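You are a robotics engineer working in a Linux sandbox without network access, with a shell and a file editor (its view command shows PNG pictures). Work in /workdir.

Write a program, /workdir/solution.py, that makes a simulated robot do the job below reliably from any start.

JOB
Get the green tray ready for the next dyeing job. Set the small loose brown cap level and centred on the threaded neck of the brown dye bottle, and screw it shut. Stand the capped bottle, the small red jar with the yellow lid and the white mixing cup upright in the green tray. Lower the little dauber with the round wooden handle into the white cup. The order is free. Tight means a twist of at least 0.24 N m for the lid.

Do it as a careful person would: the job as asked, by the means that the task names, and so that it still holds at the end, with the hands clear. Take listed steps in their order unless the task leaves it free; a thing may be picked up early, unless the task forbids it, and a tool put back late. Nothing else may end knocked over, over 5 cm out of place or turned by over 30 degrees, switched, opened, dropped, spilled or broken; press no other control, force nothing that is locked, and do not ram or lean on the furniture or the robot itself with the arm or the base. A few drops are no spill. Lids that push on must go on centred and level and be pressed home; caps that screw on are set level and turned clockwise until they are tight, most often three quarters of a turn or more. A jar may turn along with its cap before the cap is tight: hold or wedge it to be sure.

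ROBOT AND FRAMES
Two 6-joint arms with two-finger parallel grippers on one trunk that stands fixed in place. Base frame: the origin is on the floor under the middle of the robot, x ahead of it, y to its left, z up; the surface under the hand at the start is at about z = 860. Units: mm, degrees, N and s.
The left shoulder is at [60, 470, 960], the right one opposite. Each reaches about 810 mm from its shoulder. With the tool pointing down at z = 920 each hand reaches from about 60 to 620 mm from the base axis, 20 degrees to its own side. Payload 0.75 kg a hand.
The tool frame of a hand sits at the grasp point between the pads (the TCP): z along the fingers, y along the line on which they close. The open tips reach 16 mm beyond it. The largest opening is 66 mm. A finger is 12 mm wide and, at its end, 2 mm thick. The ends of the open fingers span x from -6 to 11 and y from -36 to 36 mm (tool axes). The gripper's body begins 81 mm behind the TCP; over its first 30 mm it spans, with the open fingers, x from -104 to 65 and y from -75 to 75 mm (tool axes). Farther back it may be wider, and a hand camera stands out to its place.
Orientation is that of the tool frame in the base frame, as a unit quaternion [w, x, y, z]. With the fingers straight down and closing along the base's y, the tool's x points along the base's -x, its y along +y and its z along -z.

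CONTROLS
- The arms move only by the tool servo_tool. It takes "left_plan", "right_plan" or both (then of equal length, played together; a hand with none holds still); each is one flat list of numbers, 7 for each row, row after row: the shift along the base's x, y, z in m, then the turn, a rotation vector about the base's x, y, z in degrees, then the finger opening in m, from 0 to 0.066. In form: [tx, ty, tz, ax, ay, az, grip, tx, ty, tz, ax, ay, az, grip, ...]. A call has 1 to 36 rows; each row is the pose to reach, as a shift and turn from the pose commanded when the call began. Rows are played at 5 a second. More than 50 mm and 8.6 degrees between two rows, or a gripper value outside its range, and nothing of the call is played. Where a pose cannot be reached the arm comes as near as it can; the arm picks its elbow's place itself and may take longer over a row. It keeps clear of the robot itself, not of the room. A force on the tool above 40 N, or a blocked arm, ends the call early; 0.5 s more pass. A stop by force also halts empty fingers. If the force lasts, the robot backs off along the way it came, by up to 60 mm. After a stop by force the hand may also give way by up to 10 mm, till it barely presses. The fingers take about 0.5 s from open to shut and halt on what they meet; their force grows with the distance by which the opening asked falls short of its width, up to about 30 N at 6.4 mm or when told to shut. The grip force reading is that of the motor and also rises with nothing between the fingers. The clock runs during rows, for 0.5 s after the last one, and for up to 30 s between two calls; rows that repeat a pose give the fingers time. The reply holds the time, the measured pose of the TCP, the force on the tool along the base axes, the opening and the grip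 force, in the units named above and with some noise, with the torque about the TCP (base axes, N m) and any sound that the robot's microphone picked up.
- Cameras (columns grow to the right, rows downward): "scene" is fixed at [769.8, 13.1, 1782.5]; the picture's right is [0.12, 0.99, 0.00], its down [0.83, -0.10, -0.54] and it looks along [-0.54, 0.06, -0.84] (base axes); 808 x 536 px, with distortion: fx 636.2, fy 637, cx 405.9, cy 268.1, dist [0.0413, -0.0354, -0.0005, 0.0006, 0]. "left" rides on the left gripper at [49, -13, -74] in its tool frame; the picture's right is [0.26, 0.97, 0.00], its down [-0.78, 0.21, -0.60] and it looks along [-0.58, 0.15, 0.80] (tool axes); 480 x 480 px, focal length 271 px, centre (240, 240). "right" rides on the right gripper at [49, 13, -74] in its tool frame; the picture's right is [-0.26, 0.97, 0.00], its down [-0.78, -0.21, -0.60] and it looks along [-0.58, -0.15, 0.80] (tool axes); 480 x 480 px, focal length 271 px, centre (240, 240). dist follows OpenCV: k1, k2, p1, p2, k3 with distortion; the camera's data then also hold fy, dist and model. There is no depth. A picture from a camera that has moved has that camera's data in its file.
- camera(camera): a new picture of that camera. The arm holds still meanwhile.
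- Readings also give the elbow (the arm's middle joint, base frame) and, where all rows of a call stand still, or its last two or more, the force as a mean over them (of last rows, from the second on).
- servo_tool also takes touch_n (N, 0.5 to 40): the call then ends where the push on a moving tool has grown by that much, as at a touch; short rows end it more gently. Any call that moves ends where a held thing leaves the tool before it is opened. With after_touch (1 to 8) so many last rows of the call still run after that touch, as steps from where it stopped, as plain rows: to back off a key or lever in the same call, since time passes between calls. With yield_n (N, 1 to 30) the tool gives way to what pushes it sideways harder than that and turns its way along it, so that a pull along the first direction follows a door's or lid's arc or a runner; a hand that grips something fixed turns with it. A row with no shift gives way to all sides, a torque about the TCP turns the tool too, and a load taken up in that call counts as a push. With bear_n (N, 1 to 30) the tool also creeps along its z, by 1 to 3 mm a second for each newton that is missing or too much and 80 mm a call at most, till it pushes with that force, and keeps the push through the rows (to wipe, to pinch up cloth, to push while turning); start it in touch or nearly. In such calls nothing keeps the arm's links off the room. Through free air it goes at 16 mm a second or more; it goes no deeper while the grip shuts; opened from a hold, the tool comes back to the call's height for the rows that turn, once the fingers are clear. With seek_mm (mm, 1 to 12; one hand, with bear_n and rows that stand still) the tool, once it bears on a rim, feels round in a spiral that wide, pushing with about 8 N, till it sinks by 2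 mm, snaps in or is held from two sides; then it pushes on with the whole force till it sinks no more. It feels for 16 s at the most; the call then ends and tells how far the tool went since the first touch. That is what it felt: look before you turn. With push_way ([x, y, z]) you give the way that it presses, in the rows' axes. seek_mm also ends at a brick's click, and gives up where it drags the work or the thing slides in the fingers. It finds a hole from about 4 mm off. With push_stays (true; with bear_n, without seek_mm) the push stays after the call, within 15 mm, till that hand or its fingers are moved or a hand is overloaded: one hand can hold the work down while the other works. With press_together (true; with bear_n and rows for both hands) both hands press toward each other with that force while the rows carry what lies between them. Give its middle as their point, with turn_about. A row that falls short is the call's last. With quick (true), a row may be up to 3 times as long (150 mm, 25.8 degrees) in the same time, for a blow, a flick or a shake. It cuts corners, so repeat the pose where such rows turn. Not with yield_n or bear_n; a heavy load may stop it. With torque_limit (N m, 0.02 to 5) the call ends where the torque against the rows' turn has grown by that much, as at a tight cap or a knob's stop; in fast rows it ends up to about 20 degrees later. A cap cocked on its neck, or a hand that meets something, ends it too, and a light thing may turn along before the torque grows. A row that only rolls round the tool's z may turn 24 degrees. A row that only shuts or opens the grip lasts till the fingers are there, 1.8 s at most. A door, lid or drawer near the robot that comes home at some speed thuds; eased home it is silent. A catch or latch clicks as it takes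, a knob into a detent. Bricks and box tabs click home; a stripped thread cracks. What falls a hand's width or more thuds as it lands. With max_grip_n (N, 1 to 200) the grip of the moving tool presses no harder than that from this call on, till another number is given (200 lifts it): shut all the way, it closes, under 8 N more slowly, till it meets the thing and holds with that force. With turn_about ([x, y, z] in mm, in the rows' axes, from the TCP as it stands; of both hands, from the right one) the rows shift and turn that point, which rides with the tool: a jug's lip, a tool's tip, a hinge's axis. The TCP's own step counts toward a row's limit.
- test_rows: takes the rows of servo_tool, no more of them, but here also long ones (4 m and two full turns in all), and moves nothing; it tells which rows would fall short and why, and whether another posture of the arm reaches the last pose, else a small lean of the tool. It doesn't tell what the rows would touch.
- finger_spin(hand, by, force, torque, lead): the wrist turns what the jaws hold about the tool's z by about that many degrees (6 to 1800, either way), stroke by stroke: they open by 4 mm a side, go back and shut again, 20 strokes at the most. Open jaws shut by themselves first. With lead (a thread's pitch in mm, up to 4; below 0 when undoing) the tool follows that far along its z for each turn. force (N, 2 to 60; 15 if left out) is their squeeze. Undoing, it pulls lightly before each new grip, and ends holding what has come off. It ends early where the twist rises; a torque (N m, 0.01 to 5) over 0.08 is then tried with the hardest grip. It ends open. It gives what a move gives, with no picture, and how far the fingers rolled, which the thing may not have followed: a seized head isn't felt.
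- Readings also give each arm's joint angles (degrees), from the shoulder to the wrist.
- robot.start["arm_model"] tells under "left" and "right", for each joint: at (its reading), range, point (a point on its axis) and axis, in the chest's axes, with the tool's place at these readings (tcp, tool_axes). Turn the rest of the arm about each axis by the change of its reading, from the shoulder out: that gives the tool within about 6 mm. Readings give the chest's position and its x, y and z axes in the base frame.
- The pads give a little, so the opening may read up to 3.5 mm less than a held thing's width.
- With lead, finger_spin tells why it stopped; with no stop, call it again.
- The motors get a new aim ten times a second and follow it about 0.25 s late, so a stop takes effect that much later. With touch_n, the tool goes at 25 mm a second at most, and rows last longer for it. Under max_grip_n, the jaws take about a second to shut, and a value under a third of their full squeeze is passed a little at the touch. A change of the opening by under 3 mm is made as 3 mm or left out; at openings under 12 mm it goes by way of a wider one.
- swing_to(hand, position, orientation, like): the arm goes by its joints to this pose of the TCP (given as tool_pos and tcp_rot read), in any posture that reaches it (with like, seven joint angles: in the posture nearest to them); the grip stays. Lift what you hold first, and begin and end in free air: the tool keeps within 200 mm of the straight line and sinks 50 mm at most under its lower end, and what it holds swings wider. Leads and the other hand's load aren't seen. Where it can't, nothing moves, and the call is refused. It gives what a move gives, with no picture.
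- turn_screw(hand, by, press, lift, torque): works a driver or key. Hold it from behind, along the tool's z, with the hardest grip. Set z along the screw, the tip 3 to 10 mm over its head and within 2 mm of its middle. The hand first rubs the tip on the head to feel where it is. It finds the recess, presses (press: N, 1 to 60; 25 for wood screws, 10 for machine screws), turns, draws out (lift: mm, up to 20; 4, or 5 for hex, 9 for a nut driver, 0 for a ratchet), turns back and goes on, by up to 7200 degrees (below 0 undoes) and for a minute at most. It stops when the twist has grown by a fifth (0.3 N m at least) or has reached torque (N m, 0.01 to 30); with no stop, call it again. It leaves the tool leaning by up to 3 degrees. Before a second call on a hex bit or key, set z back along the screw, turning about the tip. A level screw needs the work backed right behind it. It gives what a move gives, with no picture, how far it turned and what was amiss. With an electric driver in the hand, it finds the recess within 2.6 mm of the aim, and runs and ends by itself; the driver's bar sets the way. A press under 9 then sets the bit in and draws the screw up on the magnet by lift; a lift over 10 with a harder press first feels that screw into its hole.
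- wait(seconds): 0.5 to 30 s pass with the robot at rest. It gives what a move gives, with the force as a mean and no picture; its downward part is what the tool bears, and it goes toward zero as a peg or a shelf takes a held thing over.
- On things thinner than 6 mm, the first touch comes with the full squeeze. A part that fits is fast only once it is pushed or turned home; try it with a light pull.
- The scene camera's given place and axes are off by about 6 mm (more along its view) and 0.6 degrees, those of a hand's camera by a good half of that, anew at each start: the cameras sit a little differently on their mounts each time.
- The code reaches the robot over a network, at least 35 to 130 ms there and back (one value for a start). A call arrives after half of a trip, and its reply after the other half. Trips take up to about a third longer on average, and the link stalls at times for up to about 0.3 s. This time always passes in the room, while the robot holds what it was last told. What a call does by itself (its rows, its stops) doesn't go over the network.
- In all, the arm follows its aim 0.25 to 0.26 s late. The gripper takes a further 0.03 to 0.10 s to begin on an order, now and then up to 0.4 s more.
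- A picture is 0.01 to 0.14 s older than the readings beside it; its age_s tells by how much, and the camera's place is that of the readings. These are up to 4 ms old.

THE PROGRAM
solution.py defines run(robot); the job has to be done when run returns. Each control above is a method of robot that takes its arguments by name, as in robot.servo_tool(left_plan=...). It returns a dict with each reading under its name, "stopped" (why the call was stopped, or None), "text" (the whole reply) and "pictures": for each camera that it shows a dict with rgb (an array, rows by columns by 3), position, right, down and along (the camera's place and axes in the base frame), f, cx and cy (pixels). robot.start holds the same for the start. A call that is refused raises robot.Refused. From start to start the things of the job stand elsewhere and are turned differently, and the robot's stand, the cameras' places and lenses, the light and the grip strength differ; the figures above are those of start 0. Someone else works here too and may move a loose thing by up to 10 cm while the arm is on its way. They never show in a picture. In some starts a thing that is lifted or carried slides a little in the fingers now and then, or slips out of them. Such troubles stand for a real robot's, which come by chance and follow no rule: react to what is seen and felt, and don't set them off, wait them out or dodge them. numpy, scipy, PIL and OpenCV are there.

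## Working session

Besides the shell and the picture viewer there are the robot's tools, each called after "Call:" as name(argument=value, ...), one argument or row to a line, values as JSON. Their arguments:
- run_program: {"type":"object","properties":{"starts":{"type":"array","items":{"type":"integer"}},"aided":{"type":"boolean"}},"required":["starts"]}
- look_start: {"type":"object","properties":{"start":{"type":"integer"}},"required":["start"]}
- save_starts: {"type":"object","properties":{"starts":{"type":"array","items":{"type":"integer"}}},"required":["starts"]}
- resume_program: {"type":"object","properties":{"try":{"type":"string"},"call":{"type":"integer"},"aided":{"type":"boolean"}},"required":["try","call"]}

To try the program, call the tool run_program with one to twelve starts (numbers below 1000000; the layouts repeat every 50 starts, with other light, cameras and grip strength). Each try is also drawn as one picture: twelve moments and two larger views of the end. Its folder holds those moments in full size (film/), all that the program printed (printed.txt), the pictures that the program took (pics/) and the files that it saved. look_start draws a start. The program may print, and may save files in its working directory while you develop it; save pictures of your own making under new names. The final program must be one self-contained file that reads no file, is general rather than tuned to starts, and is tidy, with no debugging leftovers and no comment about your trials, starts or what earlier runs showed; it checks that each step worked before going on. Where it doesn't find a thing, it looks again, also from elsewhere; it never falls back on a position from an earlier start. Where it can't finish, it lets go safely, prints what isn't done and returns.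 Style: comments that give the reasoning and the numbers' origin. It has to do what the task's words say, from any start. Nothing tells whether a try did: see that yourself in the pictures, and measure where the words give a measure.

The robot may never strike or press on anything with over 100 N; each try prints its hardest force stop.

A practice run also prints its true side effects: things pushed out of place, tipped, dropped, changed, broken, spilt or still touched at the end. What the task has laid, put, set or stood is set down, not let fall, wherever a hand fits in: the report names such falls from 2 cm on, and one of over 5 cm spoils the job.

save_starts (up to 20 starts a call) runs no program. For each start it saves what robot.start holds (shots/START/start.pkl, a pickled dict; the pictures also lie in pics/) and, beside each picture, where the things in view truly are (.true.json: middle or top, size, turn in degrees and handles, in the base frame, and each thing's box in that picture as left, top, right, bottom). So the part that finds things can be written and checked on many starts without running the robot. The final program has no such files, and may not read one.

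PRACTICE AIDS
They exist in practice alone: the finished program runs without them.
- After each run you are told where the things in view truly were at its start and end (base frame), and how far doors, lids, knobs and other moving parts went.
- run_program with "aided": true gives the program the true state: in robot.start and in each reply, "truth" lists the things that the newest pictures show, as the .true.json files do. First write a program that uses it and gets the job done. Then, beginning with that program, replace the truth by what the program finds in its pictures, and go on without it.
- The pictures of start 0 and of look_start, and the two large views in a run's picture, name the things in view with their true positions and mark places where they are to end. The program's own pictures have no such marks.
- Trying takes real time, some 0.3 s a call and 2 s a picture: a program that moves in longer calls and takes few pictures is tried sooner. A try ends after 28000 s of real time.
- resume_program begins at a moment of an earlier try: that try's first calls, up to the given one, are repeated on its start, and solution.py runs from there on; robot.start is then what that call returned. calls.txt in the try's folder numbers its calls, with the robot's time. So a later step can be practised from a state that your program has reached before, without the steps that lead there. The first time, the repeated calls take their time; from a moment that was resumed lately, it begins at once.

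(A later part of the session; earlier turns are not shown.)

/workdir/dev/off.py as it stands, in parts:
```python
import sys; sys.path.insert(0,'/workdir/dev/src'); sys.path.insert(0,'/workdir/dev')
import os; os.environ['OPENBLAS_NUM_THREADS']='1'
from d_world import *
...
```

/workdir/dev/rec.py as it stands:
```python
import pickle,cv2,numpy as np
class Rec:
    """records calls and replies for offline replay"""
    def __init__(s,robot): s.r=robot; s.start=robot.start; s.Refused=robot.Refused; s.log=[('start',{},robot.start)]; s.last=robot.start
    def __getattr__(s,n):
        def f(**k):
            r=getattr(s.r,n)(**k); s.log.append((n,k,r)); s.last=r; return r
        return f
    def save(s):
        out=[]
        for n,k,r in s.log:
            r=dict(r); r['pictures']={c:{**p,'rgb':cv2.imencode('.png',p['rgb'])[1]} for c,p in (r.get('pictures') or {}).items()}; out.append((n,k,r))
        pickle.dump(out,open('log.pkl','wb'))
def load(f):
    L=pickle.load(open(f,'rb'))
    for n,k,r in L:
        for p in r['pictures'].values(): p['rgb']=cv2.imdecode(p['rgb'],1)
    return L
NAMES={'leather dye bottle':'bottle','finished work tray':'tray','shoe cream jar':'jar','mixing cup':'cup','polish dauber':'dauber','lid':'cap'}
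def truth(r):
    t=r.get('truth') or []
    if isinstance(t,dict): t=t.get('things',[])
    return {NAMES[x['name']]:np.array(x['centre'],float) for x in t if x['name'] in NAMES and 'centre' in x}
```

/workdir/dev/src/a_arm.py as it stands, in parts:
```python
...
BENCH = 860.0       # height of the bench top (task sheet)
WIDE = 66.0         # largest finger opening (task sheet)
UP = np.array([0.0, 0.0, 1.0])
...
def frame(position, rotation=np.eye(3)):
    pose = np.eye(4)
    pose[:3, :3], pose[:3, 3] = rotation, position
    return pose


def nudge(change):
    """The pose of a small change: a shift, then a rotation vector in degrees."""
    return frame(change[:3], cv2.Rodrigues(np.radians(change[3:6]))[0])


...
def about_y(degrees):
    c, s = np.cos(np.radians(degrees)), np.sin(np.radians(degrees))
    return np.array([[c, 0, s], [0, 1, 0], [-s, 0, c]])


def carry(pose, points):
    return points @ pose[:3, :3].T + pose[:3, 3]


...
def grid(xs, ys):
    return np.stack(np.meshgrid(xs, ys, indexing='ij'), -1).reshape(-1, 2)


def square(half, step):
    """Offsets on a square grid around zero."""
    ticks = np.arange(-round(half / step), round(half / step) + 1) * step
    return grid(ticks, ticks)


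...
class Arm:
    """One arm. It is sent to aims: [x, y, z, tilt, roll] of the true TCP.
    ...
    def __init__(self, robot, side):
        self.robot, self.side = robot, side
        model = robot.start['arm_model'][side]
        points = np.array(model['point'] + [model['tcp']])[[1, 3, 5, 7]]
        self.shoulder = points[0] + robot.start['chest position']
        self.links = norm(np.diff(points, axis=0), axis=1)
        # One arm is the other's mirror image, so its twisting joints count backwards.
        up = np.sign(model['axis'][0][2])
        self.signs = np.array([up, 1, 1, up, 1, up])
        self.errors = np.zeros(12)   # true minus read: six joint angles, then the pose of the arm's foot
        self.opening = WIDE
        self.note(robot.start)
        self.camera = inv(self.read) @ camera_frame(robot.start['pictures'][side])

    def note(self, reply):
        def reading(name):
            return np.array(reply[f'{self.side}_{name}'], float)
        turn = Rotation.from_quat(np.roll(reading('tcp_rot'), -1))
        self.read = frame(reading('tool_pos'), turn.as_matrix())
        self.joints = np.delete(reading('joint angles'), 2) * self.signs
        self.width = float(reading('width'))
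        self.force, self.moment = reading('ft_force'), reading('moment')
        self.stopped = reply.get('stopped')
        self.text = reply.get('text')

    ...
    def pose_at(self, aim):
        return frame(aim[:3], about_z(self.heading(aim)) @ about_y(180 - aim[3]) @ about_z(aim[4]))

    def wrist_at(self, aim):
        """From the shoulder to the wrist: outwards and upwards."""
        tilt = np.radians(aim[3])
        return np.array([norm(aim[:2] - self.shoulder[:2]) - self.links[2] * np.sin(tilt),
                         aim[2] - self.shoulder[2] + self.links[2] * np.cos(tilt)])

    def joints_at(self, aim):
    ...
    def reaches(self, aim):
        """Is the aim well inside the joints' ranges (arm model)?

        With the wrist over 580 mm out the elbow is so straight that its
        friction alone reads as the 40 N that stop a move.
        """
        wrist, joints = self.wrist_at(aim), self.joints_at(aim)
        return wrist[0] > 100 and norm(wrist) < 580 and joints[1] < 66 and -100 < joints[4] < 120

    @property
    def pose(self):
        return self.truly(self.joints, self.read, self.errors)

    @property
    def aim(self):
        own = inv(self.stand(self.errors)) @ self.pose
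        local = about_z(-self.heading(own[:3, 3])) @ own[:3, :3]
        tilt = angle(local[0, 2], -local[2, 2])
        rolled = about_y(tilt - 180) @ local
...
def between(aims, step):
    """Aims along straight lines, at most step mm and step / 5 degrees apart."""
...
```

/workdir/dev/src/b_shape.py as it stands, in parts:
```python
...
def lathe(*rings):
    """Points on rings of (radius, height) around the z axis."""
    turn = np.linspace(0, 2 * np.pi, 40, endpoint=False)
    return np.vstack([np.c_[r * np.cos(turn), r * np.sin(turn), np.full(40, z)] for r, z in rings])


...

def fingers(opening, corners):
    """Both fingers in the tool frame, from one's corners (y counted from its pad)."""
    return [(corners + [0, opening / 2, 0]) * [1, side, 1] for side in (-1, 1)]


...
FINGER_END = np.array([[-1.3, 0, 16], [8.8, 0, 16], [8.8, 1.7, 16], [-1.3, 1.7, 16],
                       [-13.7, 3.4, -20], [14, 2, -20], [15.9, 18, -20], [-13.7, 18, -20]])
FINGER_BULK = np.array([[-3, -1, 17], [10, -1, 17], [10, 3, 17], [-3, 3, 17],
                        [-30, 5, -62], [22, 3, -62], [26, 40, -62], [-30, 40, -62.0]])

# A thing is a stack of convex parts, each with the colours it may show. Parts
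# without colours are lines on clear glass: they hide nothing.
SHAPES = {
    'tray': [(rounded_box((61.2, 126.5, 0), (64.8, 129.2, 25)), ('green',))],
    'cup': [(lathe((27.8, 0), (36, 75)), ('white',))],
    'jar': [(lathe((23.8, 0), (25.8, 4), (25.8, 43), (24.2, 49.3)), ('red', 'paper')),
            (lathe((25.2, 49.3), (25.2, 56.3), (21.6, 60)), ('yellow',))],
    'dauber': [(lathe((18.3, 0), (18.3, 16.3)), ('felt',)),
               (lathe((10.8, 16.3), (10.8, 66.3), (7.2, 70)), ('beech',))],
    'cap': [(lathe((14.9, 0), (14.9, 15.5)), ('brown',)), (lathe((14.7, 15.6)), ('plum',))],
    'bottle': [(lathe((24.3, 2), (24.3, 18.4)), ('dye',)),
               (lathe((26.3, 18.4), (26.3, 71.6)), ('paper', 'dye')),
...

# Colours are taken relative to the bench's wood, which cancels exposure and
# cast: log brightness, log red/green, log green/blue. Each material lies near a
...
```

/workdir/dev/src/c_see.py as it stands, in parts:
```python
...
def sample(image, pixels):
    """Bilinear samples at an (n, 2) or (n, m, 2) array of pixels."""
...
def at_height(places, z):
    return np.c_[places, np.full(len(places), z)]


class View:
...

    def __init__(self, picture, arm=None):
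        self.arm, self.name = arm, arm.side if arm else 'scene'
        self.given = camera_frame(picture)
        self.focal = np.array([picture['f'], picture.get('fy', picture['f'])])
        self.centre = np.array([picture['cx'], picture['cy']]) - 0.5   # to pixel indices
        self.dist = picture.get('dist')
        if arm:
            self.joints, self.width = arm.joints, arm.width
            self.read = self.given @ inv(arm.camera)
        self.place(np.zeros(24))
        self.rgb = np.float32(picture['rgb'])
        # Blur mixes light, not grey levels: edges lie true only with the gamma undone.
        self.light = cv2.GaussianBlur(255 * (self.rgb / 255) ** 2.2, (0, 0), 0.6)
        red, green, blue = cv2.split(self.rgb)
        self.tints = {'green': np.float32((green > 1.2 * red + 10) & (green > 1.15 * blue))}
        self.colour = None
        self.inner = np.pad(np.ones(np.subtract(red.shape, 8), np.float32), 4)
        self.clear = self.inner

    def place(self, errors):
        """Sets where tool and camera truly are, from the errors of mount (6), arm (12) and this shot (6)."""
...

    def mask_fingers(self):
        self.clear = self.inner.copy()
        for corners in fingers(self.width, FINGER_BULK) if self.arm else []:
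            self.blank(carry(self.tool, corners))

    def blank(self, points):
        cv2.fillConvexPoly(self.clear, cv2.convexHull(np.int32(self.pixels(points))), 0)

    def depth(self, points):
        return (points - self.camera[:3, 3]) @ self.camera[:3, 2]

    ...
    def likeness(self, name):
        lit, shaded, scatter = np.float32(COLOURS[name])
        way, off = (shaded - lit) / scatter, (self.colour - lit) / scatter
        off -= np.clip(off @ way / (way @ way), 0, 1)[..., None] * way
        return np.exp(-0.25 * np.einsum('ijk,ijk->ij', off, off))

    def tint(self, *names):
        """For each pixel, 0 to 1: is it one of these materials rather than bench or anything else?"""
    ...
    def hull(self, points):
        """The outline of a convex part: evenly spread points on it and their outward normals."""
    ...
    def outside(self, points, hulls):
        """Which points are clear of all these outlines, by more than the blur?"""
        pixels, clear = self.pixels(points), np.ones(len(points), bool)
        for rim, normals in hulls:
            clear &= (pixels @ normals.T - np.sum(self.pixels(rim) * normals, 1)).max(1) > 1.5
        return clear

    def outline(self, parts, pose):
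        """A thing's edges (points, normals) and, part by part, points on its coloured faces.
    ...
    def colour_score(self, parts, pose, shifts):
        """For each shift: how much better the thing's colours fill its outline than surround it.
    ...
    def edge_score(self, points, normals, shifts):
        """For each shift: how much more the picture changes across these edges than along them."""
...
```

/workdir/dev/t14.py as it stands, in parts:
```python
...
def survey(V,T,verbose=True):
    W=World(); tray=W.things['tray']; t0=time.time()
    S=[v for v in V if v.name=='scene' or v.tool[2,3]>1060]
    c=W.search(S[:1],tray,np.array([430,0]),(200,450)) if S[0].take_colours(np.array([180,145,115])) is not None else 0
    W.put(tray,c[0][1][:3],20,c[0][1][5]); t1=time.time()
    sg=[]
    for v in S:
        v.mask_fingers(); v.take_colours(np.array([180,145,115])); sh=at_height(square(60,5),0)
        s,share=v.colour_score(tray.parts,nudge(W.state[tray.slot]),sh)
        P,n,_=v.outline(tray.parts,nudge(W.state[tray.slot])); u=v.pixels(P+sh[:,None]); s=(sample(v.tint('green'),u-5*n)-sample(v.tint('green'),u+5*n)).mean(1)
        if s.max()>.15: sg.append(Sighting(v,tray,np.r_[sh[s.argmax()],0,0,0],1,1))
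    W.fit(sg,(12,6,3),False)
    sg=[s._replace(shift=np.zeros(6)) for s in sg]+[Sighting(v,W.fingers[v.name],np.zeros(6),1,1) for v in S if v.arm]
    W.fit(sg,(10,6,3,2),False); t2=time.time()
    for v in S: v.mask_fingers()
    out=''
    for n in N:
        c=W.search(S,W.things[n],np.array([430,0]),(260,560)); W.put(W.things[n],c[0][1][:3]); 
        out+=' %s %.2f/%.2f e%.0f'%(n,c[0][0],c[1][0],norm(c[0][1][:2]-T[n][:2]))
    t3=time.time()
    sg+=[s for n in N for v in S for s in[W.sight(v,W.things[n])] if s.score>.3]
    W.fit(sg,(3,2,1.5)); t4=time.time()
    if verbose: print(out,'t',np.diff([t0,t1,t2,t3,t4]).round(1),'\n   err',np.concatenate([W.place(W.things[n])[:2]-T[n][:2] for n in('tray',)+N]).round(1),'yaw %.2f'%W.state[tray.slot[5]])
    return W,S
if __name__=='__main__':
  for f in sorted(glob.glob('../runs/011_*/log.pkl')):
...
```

View /workdir/dev/v.png

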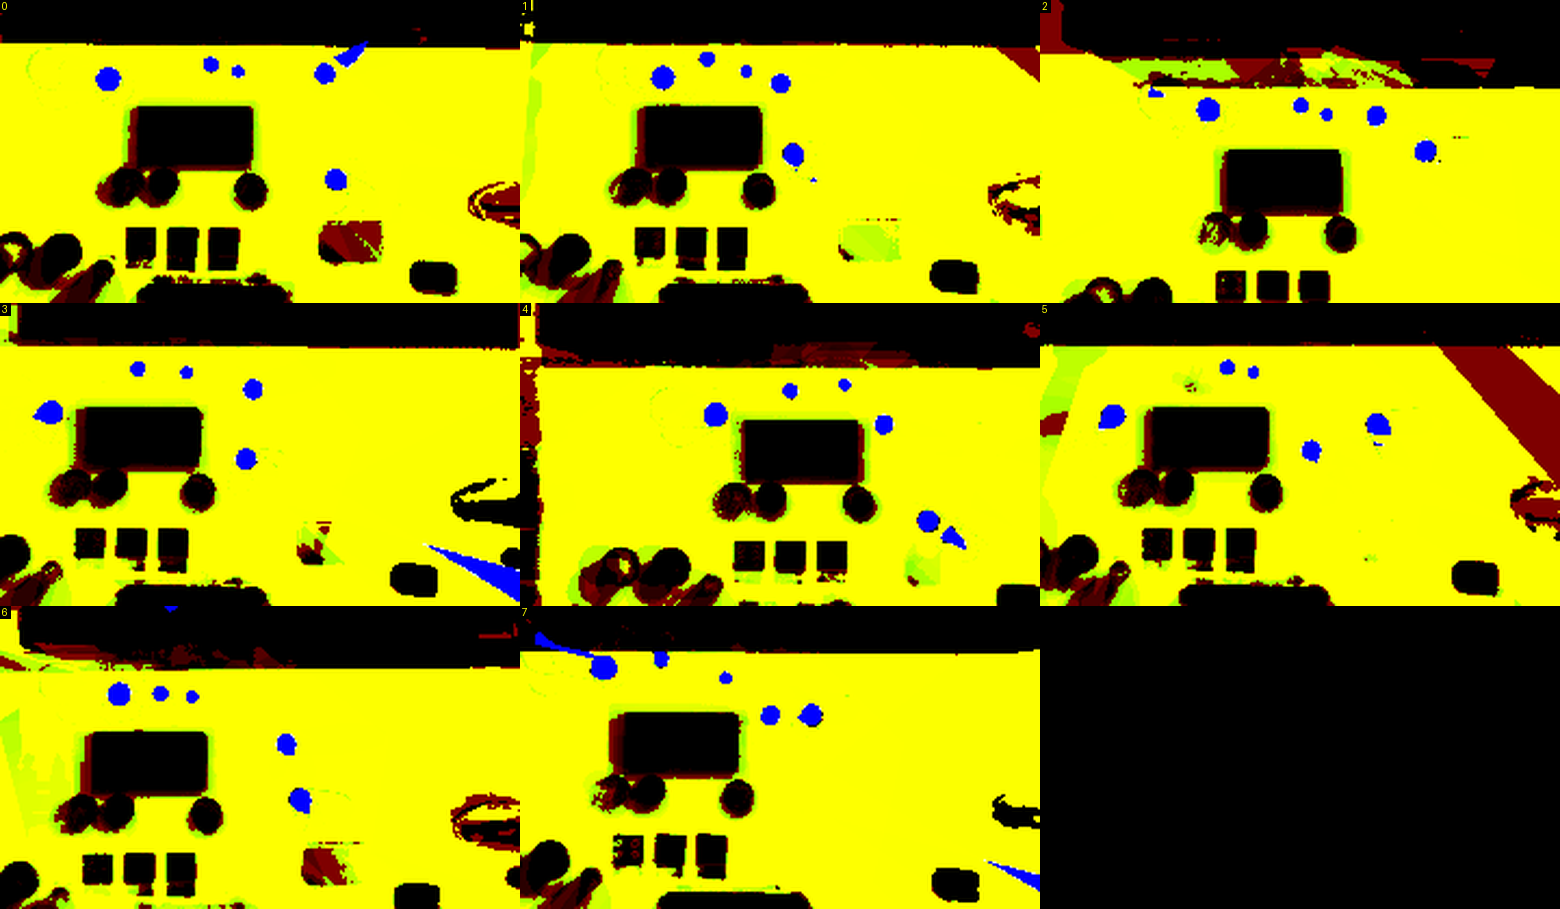

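```bash
cd /workdir/dev && python3 - <<'E'
p='src/a_arm.py'; s=open(p).read()
s=s.replace("""    @property
    def pose(self):""","""    def within_reach(self, aim):
        \"\"\"The aim with as much more tilt as it takes to reach it.\"\"\"
        leaning = [aim + [0, 0, 0, more, 0] for more in range(0, 80, 3)]
        return next(filter(self.reaches, leaning), aim)

    @property
    def pose(self):""")
open(p,'w').write(s)

p='src/b_shape.py'; s=open(p).read()
s=s.replace('''def fingers(opening, corners):''','''def block(low, high):
    """Points through a box, at most 25 mm apart."""
    ticks = [np.linspace(a, b, int((b - a) // 25) + 2) for a, b in zip(low, high)]
    return np.stack(np.meshgrid(*ticks), -1).reshape(-1, 3)


def fingers(opening, corners):''')
s=s.replace('''# A thing is a stack''','''# For keeping clear: points along a finger, and the body (task sheet), camera and wrist.
FINGER = np.vstack([np.linspace(FINGER_END[:4], FINGER_END[4:], 4),
                    np.linspace(FINGER_END[4:], FINGER_BULK[4:], 4)]).reshape(-1, 3)
BODY = np.vstack([block((-104, -75, -111), (65, 75, -81)), block((35, -35, -81), (70, 35, -62)),
                  block((-45, -45, -230), (45, 45, -135))])


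def hand(opening):
    return np.vstack([BODY, *fingers(opening, FINGER)])


# A thing is a stack''')
s=s.replace('''# Colours are taken''','''# Of the dauber in the cup only the top of the handle shows.
KNOB = [(lathe((10.8, 52), (10.8, 66.3), (7.2, 70)), ('beech',))]
CUP_FLOOR = 7.0     # thickness of the cup's floor
TRAY_FLOOR = 3.0
TRAY_INSIDE = np.array([57.0, 122.0])   # half width and half length
CAP_SHUT = 116.0    # height of the cap's rim on the shut bottle

# Colours are taken''')
open(p,'w').write(s)
E
cat > src/d_world.py <<'E'
from c_see import *
from collections import namedtuple
# ------------------------------------------------------ the model of the room

# A thing seen in a view: shift from where it was expected, score, share of it in the clear.
Sighting = namedtuple('Sighting', 'view thing shift score share', defaults=(np.zeros(6), 1.0, 1.0))
SURE = 0.3      # a thing scores 0.35 to 0.65 where it is, and bare bench or tray under 0.15
FLIP = frame(np.zeros(3), about_y(180))     # from a hand that points down to what it holds upright


class Thing:
    def __init__(self, name, slot):
        self.name, self.slot, self.parts = name, slot, SHAPES.get(name)
        self.stands = False     # its place on the bench is known
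        self.mount = None       # in a hand: the frame on the tool that its place counts from
        if self.parts:
            self.corners = np.vstack([corners for corners, _ in self.parts])
            self.bulk = [(norm(corners[:, :2], axis=1).max(), corners[:, 2].max()) for corners, _ in self.parts]


class World:
    """What is known of the robot's errors and the things' places, with its uncertainty."""

    # One standard deviation of each error. Camera mounts: task sheet. Joints, the
    # arm's foot, and what differs from shot to shot: measured with the hand cameras.
    HAND = [3.5] * 3 + [0.4] * 3 + [1.0, 0.6, 0.6, 3.0, 1.5, 4.0] + [3.0] * 3 + [0.3] * 3
    SCENE = [7, 7, 12] + [0.7] * 3 + [0.01] * 12
    SHOT = np.array([0.6] * 3 + [0.08] * 3)
    CORNER, CELL, CELLS = np.array([100, -700]), 5, (140, 280)  # the map of the bench, in mm

    def __init__(self, arms):
        self.arms = arms
        self.slots = {name: np.arange(18) + 18 * k for k, name in enumerate(('left', 'right', 'scene'))}
        names = [*SHAPES, 'left fingers', 'right fingers']
        things = [Thing(name, np.arange(6) + 54 + 6 * k) for k, name in enumerate(names)]
        self.tray, self.cup, self.jar, self.bottle, self.dauber, self.cap = things[:-2]
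        self.loose = things[1:-2]
        self.fingers = dict(zip(('left', 'right'), things[-2:]))
        for thing in self.fingers.values():
            thing.mount = np.eye(4)
        spread = np.r_[self.HAND, self.HAND, self.SCENE, np.full(6 * len(things), 0.25)]
        self.state, self.covariance = np.zeros(len(spread)), np.diag(spread ** 2)
        self.prior = self.state.copy()   # the state before the pictures now being fitted
        self.room = None                 # for each cell of the map, the distance to clutter

    # Where things are.

    def place(self, thing):
        """The middle of its foot."""
        return self.state[thing.slot[:3]]

    def pose(self, thing, view=None, values=None):
        pose = nudge(self.state[thing.slot] if values is None else values)
        return pose if thing.mount is None else view.tool @ thing.mount @ pose

    def assume(self, thing, values, spread):
        """Forgets where a thing was and takes these values, give or take spread."""
        self.state[thing.slot] = self.prior[thing.slot] = values
        self.covariance[thing.slot] = self.covariance[:, thing.slot] = 0
        self.covariance[thing.slot, thing.slot] = np.maximum(spread, 0.01) ** 2

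    def put(self, thing, place, spread=5.0, yaw=0.0):
        """Stands a thing upright. Only the cap's height is open: it rides on a thread."""
        self.assume(thing, [*place, 0, 0, yaw], [spread, spread, 3 * (place[2] > BENCH + 100),
                                                0, 0, spread / 2 * (thing is self.tray)])
        thing.stands, thing.mount = True, None

    def standing(self):
        return [thing for thing in self.loose if thing.stands]

    def over_tray(self, places, margin=0.0):
        local = carry(inv(self.pose(self.tray)), places)[..., :2]
        return np.all(abs(local) < TRAY_INSIDE + margin, -1)

    def on_floor(self, place):
        """The point of the bench or of the tray's floor under a place."""
        return np.r_[place[:2], BENCH + TRAY_FLOOR * self.over_tray(np.r_[place[:2], BENCH])]

    def host(self, thing):
        """What the dauber goes into, or the cap onto."""
        return {self.dauber: self.cup, self.cap: self.bottle}.get(thing)

    def seat(self, thing):
        return self.place(self.host(thing)) + UP * (CAP_SHUT if thing is self.cap else CUP_FLOOR)

    def seated(self, thing, place=None):
        host = self.host(thing)
        if host is None or not host.stands or place is None and not thing.stands:
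            return False
        return norm((self.place(thing) if place is None else place) - self.seat(thing)) < 16

    def parts(self, thing, place):
        return KNOB if thing is self.dauber and self.seated(thing, place) else thing.parts

    # What is in the way.

    def map_clutter(self, views):
        """Whatever most views show as neither wood, tray nor a thing of the job is clutter."""
        cells = at_height(self.CORNER + self.CELL * grid(*map(np.arange, self.CELLS)), BENCH).reshape(*self.CELLS, 3)
        seen = wood = 0
        for view in views:
            for thing in self.standing():
                view.blank(thing.corners + self.place(thing))
            pixels = view.pixels(cells)
            clear = sample(view.clear, pixels) * (view.depth(cells) > 30)
            seen, wood = seen + clear, wood + clear * (sample(view.likeness('bench'), pixels) > 0.15)
        free = np.uint8((wood >= 0.55 * seen - 0.1) | self.over_tray(cells, 16))
        self.room = self.CELL * cv2.distanceTransform(cv2.medianBlur(free, 3), cv2.DIST_L2, 5)

    def clearance(self, points, skip=()):
        """How far these points stay from clutter, the tray's walls and the standing things.

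        Clutter within reach is flat tins, taken as 30 mm high.
        """
        height = points[:, 2] - BENCH
        room = sample(self.room, (points[:, 1::-1] - self.CORNER[::-1]) / self.CELL)
        local = abs(carry(inv(self.pose(self.tray)), points)[:, :2]) - TRAY_INSIDE - 4
        gaps = [np.maximum(room, height - 30), np.maximum(abs(local.max(1)) - 4, height - 25)]
        for thing in self.standing():
            if thing not in skip:
                off = points - self.place(thing)
                aside = norm(off[:, :2], axis=1)
                gaps += [np.maximum(aside - radius, off[:, 2] - top) for radius, top in thing.bulk]
        return np.min(gaps)

    # Finding things in pictures.

    def screens(self, view, thing, place):
        """Outlines of the other things that stand between the camera and this place."""
        hulls = []
        for other in self.standing():
            there = self.place(other)
            if other is thing or view.depth(there) < 30 or thing.mount is not None:
                continue
            nearer = norm((there - view.camera[:3, 3])[:2]) < norm((place - view.camera[:3, 3])[:2])
            if thing is self.tray or nearer and norm((there - place)[:2]) > 25:
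                hulls.append(view.hull(other.corners + there))
        return hulls

    def sight(self, view, thing, values=None, half=7.0):
        """Looks for a thing within half mm of where it is expected."""
        values = self.state[thing.slot] if values is None else values
        pose, parts = nudge(values), self.parts(thing, values[:3])
        unseen = Sighting(view, thing, score=0.0, share=0.0)
        if view.depth(carry(pose, thing.corners)).min() < 30:
            return unseen
        points, normals, _ = view.outline(parts, pose)
        shown = view.outside(points, self.screens(view, thing, values[:3]))
        shown &= sample(view.clear, view.pixels(points)) > 0.9
        if shown.mean() < 0.4:
            return unseen
        pixel = norm(values[:3] - view.camera[:3, 3]) / view.focal[0]   # in mm
        shifts = at_height(square(half, max(0.8 * pixel, half / 12)), 0)
        edges = view.edge_score(points[shown], normals[shown], shifts)
        colours = view.colour_score(parts, pose, shifts)[0]
        scores = np.sqrt(np.maximum(edges, 0) * np.maximum(colours, 0))
        best = np.argmax(scores)
        return Sighting(view, thing, np.r_[shifts[best], 0, 0, 0], scores[best], shown.mean())

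    def sight_tray(self, view, half):
        """Looks for the tray's outline: green just inside it and none just outside."""
        points, normals, _ = view.outline(self.tray.parts, self.pose(self.tray))
        shown = view.outside(points, self.screens(view, self.tray, None))
        shifts = at_height(square(half, half / 12), 0)
        pixels = view.pixels(points + shifts[:, None])
        within, beyond = (sample(view.tint('green'), pixels + k * normals) for k in (-4, 4))
        clear = shown * sample(view.clear, pixels)
        # Where part of the outline is hidden many shifts fit; the smallest is taken.
        scores = np.mean(clear * (within - beyond), 1) - 0.02 * norm(shifts, axis=1) / half
        best = np.argmax(scores)
        return Sighting(view, self.tray, np.r_[shifts[best], 0, 0, 0], scores[best], clear[best].mean())

    def candidates(self, views, thing):
        """The few places on the bench where a thing's colours fit best."""
        step, yaws = (14, np.arange(-90, 90, 10)) if thing is self.tray else (6, [0])
        tile = at_height(square(7 * step, step), 0)
        places, scores = [np.zeros((1, 6))], [[-1.0]]
        for centre in grid(np.arange(160, 720, 15 * step), np.arange(-540, 600, 15 * step)):
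            near = [view for view in views if view.depth(np.r_[centre, BENCH + 130]) > 20
                    and np.all(abs(view.pixels(np.r_[centre, BENCH + 30]) - view.centre) < view.centre + 150)]
            for yaw in yaws if near else []:
                pose = nudge([*centre, BENCH, 0, 0, yaw])
                score, share = np.transpose([view.colour_score(thing.parts, pose, tile) for view in near], (1, 0, 2))
                places.append(tile @ np.eye(3, 6) + [*centre, BENCH, 0, 0, yaw])
                scores.append(np.sum(score * share ** 2, 0) / (np.sum(share ** 2, 0) + 0.5))
        places, scores, found = np.vstack(places), np.concatenate(scores), []
        for _ in range(5):
            found.append(places[np.argmax(scores)])
            scores[norm(places[:, :2] - found[-1][:2], axis=1) < 25] = -1
        return found

    def find(self, views, thing):
        """Searches the whole bench, and the thing's seat; edges decide among the candidates."""
        options = self.candidates(views, thing)
        if thing is not self.tray:
            options = [np.r_[self.on_floor(values), 0, 0, 0] for values in options
                       if all(norm((values[:3] - self.place(other))[:2]) > 30 for other in self.standing())]
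        if self.host(thing) and self.host(thing).stands:
            options.append(np.r_[self.seat(thing), 0, 0, 0])
        best = SURE
        self.scores = []
        for values in options:
            sightings = [self.sight(view, thing, values, 10) for view in views]
            scores, shares = np.transpose([(sighting.score, sighting.share) for sighting in sightings])
            score = scores @ shares / max(shares.sum(), 0.7)
            self.scores.append(score)
            if score > best:
                best, values = score, values + np.average([s.shift for s in sightings], 0, scores * shares)
                self.put(thing, values[:3], 20 if thing is self.tray else 10, values[5])

    def match(self, view, thing, values, reach):
        """Pairs outline points, in the thing's own frame, with edges in the picture."""
        pose = self.pose(thing, view, values)
        if thing.parts:
            points, normals, _ = view.outline(self.parts(thing, pose[:3, 3]), pose)
            wanted, mask = view.outside(points, self.screens(view, thing, pose[:3, 3])), view.clear
            if thing.mount is not None:
                mask = view.beside_fingers
        else:
            points, normals = map(np.vstack, zip(*[view.hull(carry(pose, corners))
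                                                   for corners in fingers(view.width, FINGER_END)]))
            wanted, mask = carry(inv(pose), points)[:, 2] > -19, view.inner
        found, good = view.edges(view.pixels(points), normals, reach, thing is self.tray)
        good &= wanted & (sample(mask, found) > 0.9)
        return carry(inv(pose), points[good]), normals[good], found[good]

    def fit(self, sightings, reaches=(3, 2, 1.5), final=True):
        """Fits all errors and places to the edges of the things sighted (Gauss-Newton).

        Edges are sought within each reach (pixels) in turn. Unless final, the
        same pictures may be fitted again with more sightings.
        """
        views = list(dict.fromkeys(sighting.view for sighting in sightings))
        size = len(self.state)
        slots = {view: np.r_[self.slots[view.name], size + 6 * k + np.arange(6)] for k, view in enumerate(views)}
        start = np.r_[self.prior, np.zeros(6 * len(views))]
        state = np.concatenate([self.state] + [view.shot for view in views])
        known = np.diag(np.r_[np.zeros(size), np.tile(self.SHOT ** -2, len(views))])
        known[:size, :size] = inv(self.covariance)
        for turn, reach in enumerate(reaches):
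            matches = []
            for view, thing, shift, *_ in sightings:
                view.place(state[slots[view]])
                matches.append((view, thing, *self.match(view, thing, state[thing.slot] + shift * (turn == 0), reach)))
            for step in range(3):
                normal, pull = known.copy(), known @ (start - state)
                for view, thing, points, normals, found in matches:
                    def miss(values):
                        view.place(values[:24])
                        pixels = view.pixels(carry(self.pose(thing, view, values[24:]), points))
                        return np.sum((pixels - found) * normals, 1)
                    used = np.r_[slots[view], thing.slot]
                    now = miss(state[used])
                    slopes = np.array([miss(state[used] + change) - now for change in 0.01 * np.eye(30)]) / 0.01
                    # Stray edges lose their weight, except while the shifts are still being taken up.
                    stray = 0.3 * reach * (10 if turn == step == 0 else 1)
                    weight = 1 / (1 + (now / stray) ** 2) / (0.75 * reach) ** 2
                    normal[np.ix_(used, used)] += slopes * weight @ slopes.T
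                    pull[used] -= slopes * weight @ now
                state += np.linalg.solve(normal, pull)
        self.state = state[:size]
        if final:
            self.prior, self.covariance = self.state.copy(), inv(normal)[:size, :size]
        for view in views:
            view.place(state[slots[view]])
        for arm in self.arms:
            arm.errors = self.state[self.slots[arm.side][6:]]
        self.matches = matches
E
python3 - <<'E'
p='/workdir/dev/src/b_shape.py'; s=open(p).read()
i=s.index("    'dauber':"); j=s.index("    'bottle':"); k=s.index("}\n",j)
s=s[:i]+s[j:k]+s[i:j]+s[k:]
open(p,'w').write(s)
p='/workdir/dev/src/c_see.py'; s=open(p).read()
s=s.replace('''        self.clear = self.inner

''','''        self.clear = self.beside_fingers = self.inner

''')
s=s.replace('''    def mask_fingers(self):
        self.clear = self.inner.copy()
        for corners in fingers(self.width, FINGER_BULK) if self.arm else []:
            self.blank(carry(self.tool, corners))

    def blank(self, points):
        cv2.fillConvexPoly(self.clear, cv2.convexHull(np.int32(self.pixels(points))), 0)
''','''    def mask_robot(self):
        """Marks what the camera's own fingers, the loads and the other arms hide."""
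        self.clear = self.inner.copy()
        for corners in fingers(self.width, FINGER_BULK) if self.arm else []:
            self.blank(carry(self.tool, corners))
        self.beside_fingers = self.clear.copy()
        for points in self.cover:
            self.blank(points)

    def blank(self, points):
        points = points[self.depth(points) > 10]
        if len(points):
            cv2.fillConvexPoly(self.clear, cv2.convexHull(np.int32(self.pixels(points))), 0)
''')
s=s.replace('''    def __init__(self, picture, arm=None):
        self.arm, self.name = arm, arm.side if arm else 'scene'
''','''    def __init__(self, picture, arm, cover):
        self.arm, self.name, self.cover = arm, arm.side if arm else 'scene', cover
''')
open(p,'w').write(s)
p='/workdir/dev/src/a_arm.py'; s=open(p).read()
s=s.replace("""        self.opening = WIDE
""","""        self.opening = WIDE
        self.hold = None    # how it grips something, if it does
""").replace("""        self.force, self.moment =""","""        self.elbow = reading('elbow')
        self.force, self.moment =""")
open(p,'w').write(s)
E
cat > src/e_plan.py <<'E'
from d_world import *
from itertools import product
# ----------------------------------------------------------------- planning

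# How each thing is taken: the TCP's height over its foot and distance from its
# axis, the opening to come with, the width read in the grip, the steepest tilt.
# The cup is wider than the hand opens, so its wall is pinched. The cap is taken
# high, so that the finger tips end above its rim.
Grasp = namedtuple('Grasp', 'height aside opening width steepest')
GRASPS = {
    'cap': Grasp(19, 0, 46, 28.5, 30),
    'dauber': Grasp(61, 0, 36, 20, 36),
    'cup': Grasp(66, 34, 22, 1, 48),
    'jar': Grasp(37, 0, WIDE, 49, 60),
    'bottle': Grasp(72, 0, WIDE, 49, 60),
}
STEADY_TILT = 78    # the hand that steadies the bottle lies this flat, under the other one

# Taking a thing to a place: the rolls at both ends and the lift in between.
Move = namedtuple('Move', 'cost hold place rolls lift')
Capping = namedtuple('Capping', 'turner roll steadier')


class Hold:
    """One way for one arm to hold a thing upright."""

    def __init__(self, arm, thing, tilt, side=1):
        self.arm, self.thing, self.tilt, self.grasp = arm, thing, tilt, GRASPS[thing.name]
        upright = about_y(tilt - 180)
        self.mount = frame(upright @ [0, side * self.grasp.aside, -self.grasp.height], upright)

    def aim(self, foot, roll):
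        """The aim that has the thing's foot here. The heading moves with it, hence the rounds."""
        aim = np.r_[foot, self.tilt, roll]
        for _ in range(3):
            aim[:3] += foot - (self.arm.pose_at(aim) @ self.mount)[:3, 3]
        return aim

    def approach(self, foot, roll):
        """Three aims: where the camera sees the thing best, the tips just short of it, the grasp."""
        aim = self.aim(foot, roll)
        back = np.r_[25 * UP - 70 * self.arm.pose_at(aim)[:3, 2], 0, 0]
        return [self.arm.within_reach(aim + share * back) for share in (1, 0.5)] + [aim]


def crowding(gap):
    """The cost of passing this close to something: the hand is placed to about 3 mm."""
    return np.inf if gap < 3 else max(0, (20 - gap) / 6) ** 2


def strain(arm, aim):
    """The cost of a posture: a stretched arm has more friction, a straight wrist is singular."""
    if not arm.reaches(aim):
        return np.inf
    return max(0, (norm(arm.wrist_at(aim)) - 510) / 20) ** 2 + 4 * (abs(arm.joints_at(aim)[4]) < 12)


class Planner:
    def __init__(self, world):
        self.world = world

    def with_partner(self, thing):
        """The thing and what goes in or on it, or what it goes in or on."""
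        world = self.world
        return [thing] + [other for other in world.loose if world.host(other) is thing and world.seated(other)]

    def stance(self, hold, foot, skip):
        """The cost of the hand's best roll at a place, and that roll."""
        arm, points, options = hold.arm, hand(hold.grasp.opening), []
        # A tilted hand can't roll: its fingers would close askew.
        for roll in range(-90, 91, 15) if hold.tilt == 0 else [0]:
            cost = strain(arm, hold.aim(foot, roll)) + abs(roll) / 60
            if cost < min(options, default=[np.inf])[0]:
                cost += crowding(min(self.world.clearance(carry(arm.pose_at(aim), points), skip)
                                     for aim in hold.approach(foot, roll)))
            options.append((cost, roll))
        return min(options)

    def lift(self, hold, start, end, skip):
        """The least lift that carries the thing clear of everything: the lower, the safer."""
        arm = hold.arm
        points = np.vstack([hand(hold.grasp.width), carry(hold.mount, hold.thing.corners[::3])])
        for lift in range(12, 170, 6):
            ends = [np.r_[aim[:2], max(start[2], end[2]) + lift, aim[3:]] for aim in (start, end)]
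            if not all(map(arm.reaches, ends)):
                return None
            if all(self.world.clearance(carry(arm.pose_at(aim), points), skip) > 16 for aim in between(ends, 15)):
                return lift
        return None

    def move(self, thing, place, start=None):
        """The best way for one hand to take a thing to a place, or None."""
        world, grasp, options = self.world, GRASPS[thing.name], []
        start = world.place(thing) if start is None else start
        skip = self.with_partner(thing)
        entered = [world.host(thing)] if world.seated(thing, place) else []
        for arm, tilt, side in product(world.arms, range(0, grasp.steepest + 1, 6), (1, -1)[:1 + (grasp.aside > 0)]):
            hold = Hold(arm, thing, tilt, side)
            if arm.reaches(hold.aim(start, 0)) and arm.reaches(hold.aim(place, 0)):
                costs, rolls = zip(self.stance(hold, start, skip), self.stance(hold, place, skip + entered))
                options.append(Move(sum(costs) + tilt / 12, hold, place, rolls, None))
        for option in sorted(options, key=lambda option: option.cost):
            if option.cost < np.inf:
                lift = self.lift(option.hold, *map(option.hold.aim, (start, place), option.rolls), skip)
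                if lift:
                    return option._replace(cost=option.cost + lift / 20, lift=lift)
        return None

    def spots(self, thing):
        """Bare places between the arms with room around them for a hand."""
        places = at_height(grid(np.arange(230, 560, 20), np.arange(-300, 301, 20)), BENCH)
        ring = lathe((thing.bulk[0][0], 0))[::4]
        return [place for place in places if not self.world.over_tray(place)
                and self.world.clearance(ring + place, self.with_partner(thing)) > 35]

    def route(self, thing, places):
        """The first move towards the best of these places, by way of a spot both hands reach if need be."""
        moves = [(move.cost + 2 * rank, rank, move) for rank, place in enumerate(places)
                 if (move := self.move(thing, place))]
        if moves:
            return min(moves)[2]
        start = self.world.place(thing)

        def detour(spot):
            return max(norm((spot - arm.shoulder)[:2]) for arm in self.world.arms) + norm(spot - start) / 4
        for spot in sorted(self.spots(thing), key=detour)[:40]:
            if (move := self.move(thing, spot)) and any(self.move(thing, place, spot) for place in places):
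                return move
        return None

    def berths(self, thing):
        """Free places in the tray, best first: cup to the right, jar in the middle, bottle to the left."""
        world = self.world
        pose = world.pose(world.tray)
        left = np.sign(pose[1, 1])
        order = {'cup': (-76, 0, 76), 'jar': (2, 80, -80), 'bottle': (80, 2, -80)}[thing.name]
        places = [carry(pose, np.array([0, left * along, TRAY_FLOOR])) for along in order]
        return [place for place in places
                if world.clearance(thing.corners + place, self.with_partner(thing)) > 6]

    def capping_at(self, turner, station):
        """With the bottle at this station: the cost, and how the two hands would take cap and bottle."""
        world, bottle, cap = self.world, self.world.bottle, self.world.cap
        steadier = Hold(next(arm for arm in world.arms if arm is not turner), bottle, STEADY_TILT)
        cost = self.stance(steadier, station, [bottle, cap])[0]
        was, world.state[bottle.slot[:3]] = world.place(bottle), station
        taking, roll = self.stance(Hold(turner, cap, 0), world.place(cap), [cap])
        world.state[bottle.slot[:3]] = was
        return cost, taking, Capping(Hold(turner, cap, 0), roll, steadier)

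    def capping(self):
        """How to cap the bottle, or else the next move that makes it possible, or None.

        The turning hand points straight down; beyond 470 mm from its shoulder
        it places too coarsely for the neck.
        """
        world, bottle, cap = self.world, self.world.bottle, self.world.cap
        here, options = world.place(bottle), []
        for turner, station in product(world.arms, [here] + self.spots(bottle)):
            far = norm((station - turner.shoulder)[:2])
            if not 280 < far < (480 if station is here else 465):
                continue
            cost, taking, plan = self.capping_at(turner, station)
            # Moving either thing first costs as much as a cramped hand.
            cost += min(taking, 14) + max(0, far - 420) / 30 + (station is not here) * (8 + norm(station - here) / 50)
            options.append((cost, len(options), station, taking, plan))
        for cost, _, station, taking, plan in sorted(options)[:60]:
            if cost == np.inf:
                break
            if station is not here:
                move = self.route(bottle, [station])
            elif taking < 14 or world.seated(cap):
                return plan
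            else:
                move = self.handover(plan.turner)
            if move:
                return move
        return None

    def handover(self, hold):
        """A move that brings the cap to where the turning hand can take it."""
        start = self.world.place(hold.thing)
        for spot in sorted(self.spots(hold.thing), key=lambda spot: norm(spot - start)):
            if self.stance(hold, spot, [hold.thing])[0] < 4 and (move := self.move(hold.thing, spot)):
                return move
        return None
E
cat > t18.py <<'E'
import sys; sys.path.insert(0,'/workdir/dev/src'); sys.path.insert(0,'/workdir/dev')
import os; os.environ['OPENBLAS_NUM_THREADS']='1'
from e_plan import *
from rec import NAMES
import json,glob,pickle,time
np.set_printoptions(precision=0,suppress=True,linewidth=200)
class R: pass
def world_of(s):
    r=R(); r.start=pickle.load(open(f'/workdir/shots/{s}/start.pkl','rb')); W=World([Arm(r,h) for h in('left','right')]); T={}; tins=[]
    for f in glob.glob(f'/workdir/shots/{s}/pics/*.true.json'):
        for t in json.load(open(f))['things']:
            if 'centre' not in t: continue
            if t['name'] in NAMES and not(t['name']=='lid' and t['centre'][2]>880): T[NAMES[t['name']]]=np.array(t['centre'],float)
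    return W,T
def setup(W,T):
    for th in [W.tray]+W.loose: W.put(th,np.r_[T[th.name][:2],860])
    cells=W.CORNER+W.CELL*grid(*map(np.arange,W.CELLS)); tr=T['tray']; free=cells[:,0]>tr[0]-220
    for d in((115,-70),(115,-155),(115,125)): free&=norm(cells-tr[:2]-d,axis=1)>42
    W.room=W.CELL*cv2.distanceTransform(np.uint8(free).reshape(W.CELLS),cv2.DIST_L2,5)
def play(W):
    P=Planner(W); out=[]
    def do(m):
        th=m.hold.thing; out.append('%s:%s t%d l%d c%.0f%s'%(th.name,m.hold.arm.side[0],m.hold.tilt,m.lift,m.cost,'' if W.over_tray(m.place) else '->%s'%m.place[:2].astype(int)))
        rid=[(o,W.place(o)-W.place(th)) for o in P.with_partner(th)]
        for o,d in rid: W.put(o,m.place+d)
    for th in (W.jar,W.cup,W.dauber,W.cap,W.bottle):
        for k in range(5):
            if W.seated(th) if W.host(th) else W.over_tray(W.place(th)): break
            m=P.capping() if th is W.cap else P.route(th,[W.seat(th)] if th is W.dauber else P.berths(th))
            if m is None: out.append(th.name+' NONE'); break
            if isinstance(m,Capping):
                out.append('CAP:%s r%d'%(m.turner.arm.side[0],norm((W.place(W.bottle)-m.turner.arm.shoulder)[:2]))); W.put(th,W.seat(th))
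            else: do(m)
        else: out.append('LOOP')
    return out
if __name__=='__main__':
  for s in range(20):
    W,T=world_of(s)
    if len(T)<6: print(s,'missing',T.keys()); continue
    setup(W,T); t=time.time(); print(s,' | '.join(play(W)),'%.0fs'%(time.time()-t))
E
python3 t18.py
```

```text
0 jar:l t0 l48 c4->[250  20] | jar:r t12 l42 c4 | cup:r t0 l42 c2 | dauber:r t0 l90 c4 | bottle:l t12 l12 c2->[330 140] | CAP:l r426 | bottle:l t36 l42 c9 3s
1 jar:l t42 l42 c8 | cup:r t0 l42 c2 | dauber:r t0 l90 c4 | bottle:l t0 l12 c1->[330 160] | CAP:l r411 | bottle:l t6 l12 c1->[250   0] | bottle:r t0 l78 c6 2s
2 jar:l t30 l48 c10 | cup:r t0 l42 c2 | dauber:r t0 l90 c4 | bottle:l t0 l12 c1->[330 160] | CAP:l r411 | bottle:l t6 l12 c1->[250   0] | bottle:r t0 l78 c6 2s
3 jar:l t6 l132 c8->[310 120] | jar:r t36 l42 c8 | cup:r t6 l42 c3 | dauber:r t6 l90 c5 | bottle:l t0 l12 c1->[370 200] | CAP:l r411 | bottle:l t30 l42 c5 2s
4 jar:r t30 l42 c10 | cup:r t0 l42 c2 | dauber:r t0 l90 c4 | bottle:l t12 l12 c2->[330 140] | cap:r t0 l12 c1->[250 -20] | CAP:l r426 | bottle:r t42 l42 c10 2s
5 jar:l t36 l84 c11 | cup:r t24 l42 c4 | dauber:r t24 l90 c7 | cap NONE | bottle:l t48 l78 c15 1s
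6 jar:l t6 l12 c1->[250   0] | jar:r t6 l42 c3 | cup:r t0 l42 c2 | dauber:r t0 l90 c4 | bottle:l t30 l12 c3->[330 140] | cap:r t0 l12 c1->[250 -20] | CAP:l r426 | bottle:r t42 l42 c10 2s
7 jar:l t30 l72 c10 | cup:r t12 l42 c3 | dauber:r t12 l90 c6 | bottle:l t0 l12 c1->[370 220] | CAP:l r398 | bottle:l t36 l78 c11 1s
8 jar:l t30 l132 c18->[310   0] | jar:r t12 l42 c3 | cup:r t0 l42 c2 | dauber:r t0 l90 c4 | bottle:l t18 l12 c2->[390 160] | cap:r t12 l12 c2->[310   0] | CAP:l r452 | bottle:r t60 l42 c18 2s
9 jar:l t12 l12 c2->[250   0] | jar:r t0 l96 c8 | cup:r t0 l42 c2 | dauber:r t0 l90 c5 | bottle:l t24 l12 c3->[330 140] | cap:r t0 l12 c1->[250 -20] | CAP:l r426 | bottle:r t42 l42 c10 2s
10 jar:l t36 l42 c7 | cup:r t0 l42 c2 | dauber:r t6 l90 c5 | bottle:l t0 l12 c1->[370 200] | CAP:l r411 | bottle:l t48 l78 c21 2s
11 jar:r t42 l48 c23 | cup:r t0 l42 c2 | dauber:r t0 l90 c4 | bottle:l t30 l12 c3->[330 140] | cap:r t0 l12 c1->[250 -20] | CAP:l r426 | bottle:r t42 l42 c10 2s
12 jar NONE | cup:r t0 l42 c2 | dauber:r t0 l90 c5 | bottle:l t0 l12 c1->[370 180] | CAP:l r424 | bottle:l t36 l42 c8 3s
13 jar:l t24 l48 c7 | cup:r t0 l42 c2 | dauber:r t0 l90 c4 | bottle:l t0 l12 c1->[310 220] | CAP:l r353 | bottle:l t36 l78 c9 3s
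14 jar:l t36 l84 c9 | cup:r t12 l42 c3 | dauber:r t18 l90 c6 | bottle:l t0 l12 c1->[370 240] | CAP:l r386 | bottle:l t24 l42 c4 1s
15 jar:l t30 l42 c6 | cup:r t0 l42 c2 | dauber:r t0 l90 c4 | bottle:l t0 l12 c1->[330 200] | CAP:l r381 | bottle:l t42 l78 c16 2s
16 jar:r t30 l42 c5 | cup:r t0 l42 c2 | dauber:r t0 l90 c4 | bottle:r t6 l12 c1->[310 -80] | CAP:r r463 | bottle:r t0 l42 c2 1s
17 jar:l t18 l48 c4 | cup:r t24 l42 c4 | dauber:r t24 l90 c7 | bottle:l t60 l96 c14->[ 350 -160] | cap:l t0 l12 c1->[270  20] | CAP:r r424 | bottle:l t60 l96 c14 3s
18 jar NONE | cup:r t0 l42 c2 | dauber:r t0 l90 c4 | bottle:l t12 l12 c2->[330 140] | cap:r t0 l12 c1->[250 -20] | CAP:l r426 | bottle:r t42 l42 c10 3s
19 jar:l t54 l126 c19 | cup:r t0 l42 c2 | dauber:r t0 l90 c4 | bottle:l t30 l12 c3->[350 160] | cap:r t0 l12 c1->[250 -20] | CAP:l r424 | bottle:l t6 l12 c1->[250   0] | bottle:r t0 l78 c6 2s
```

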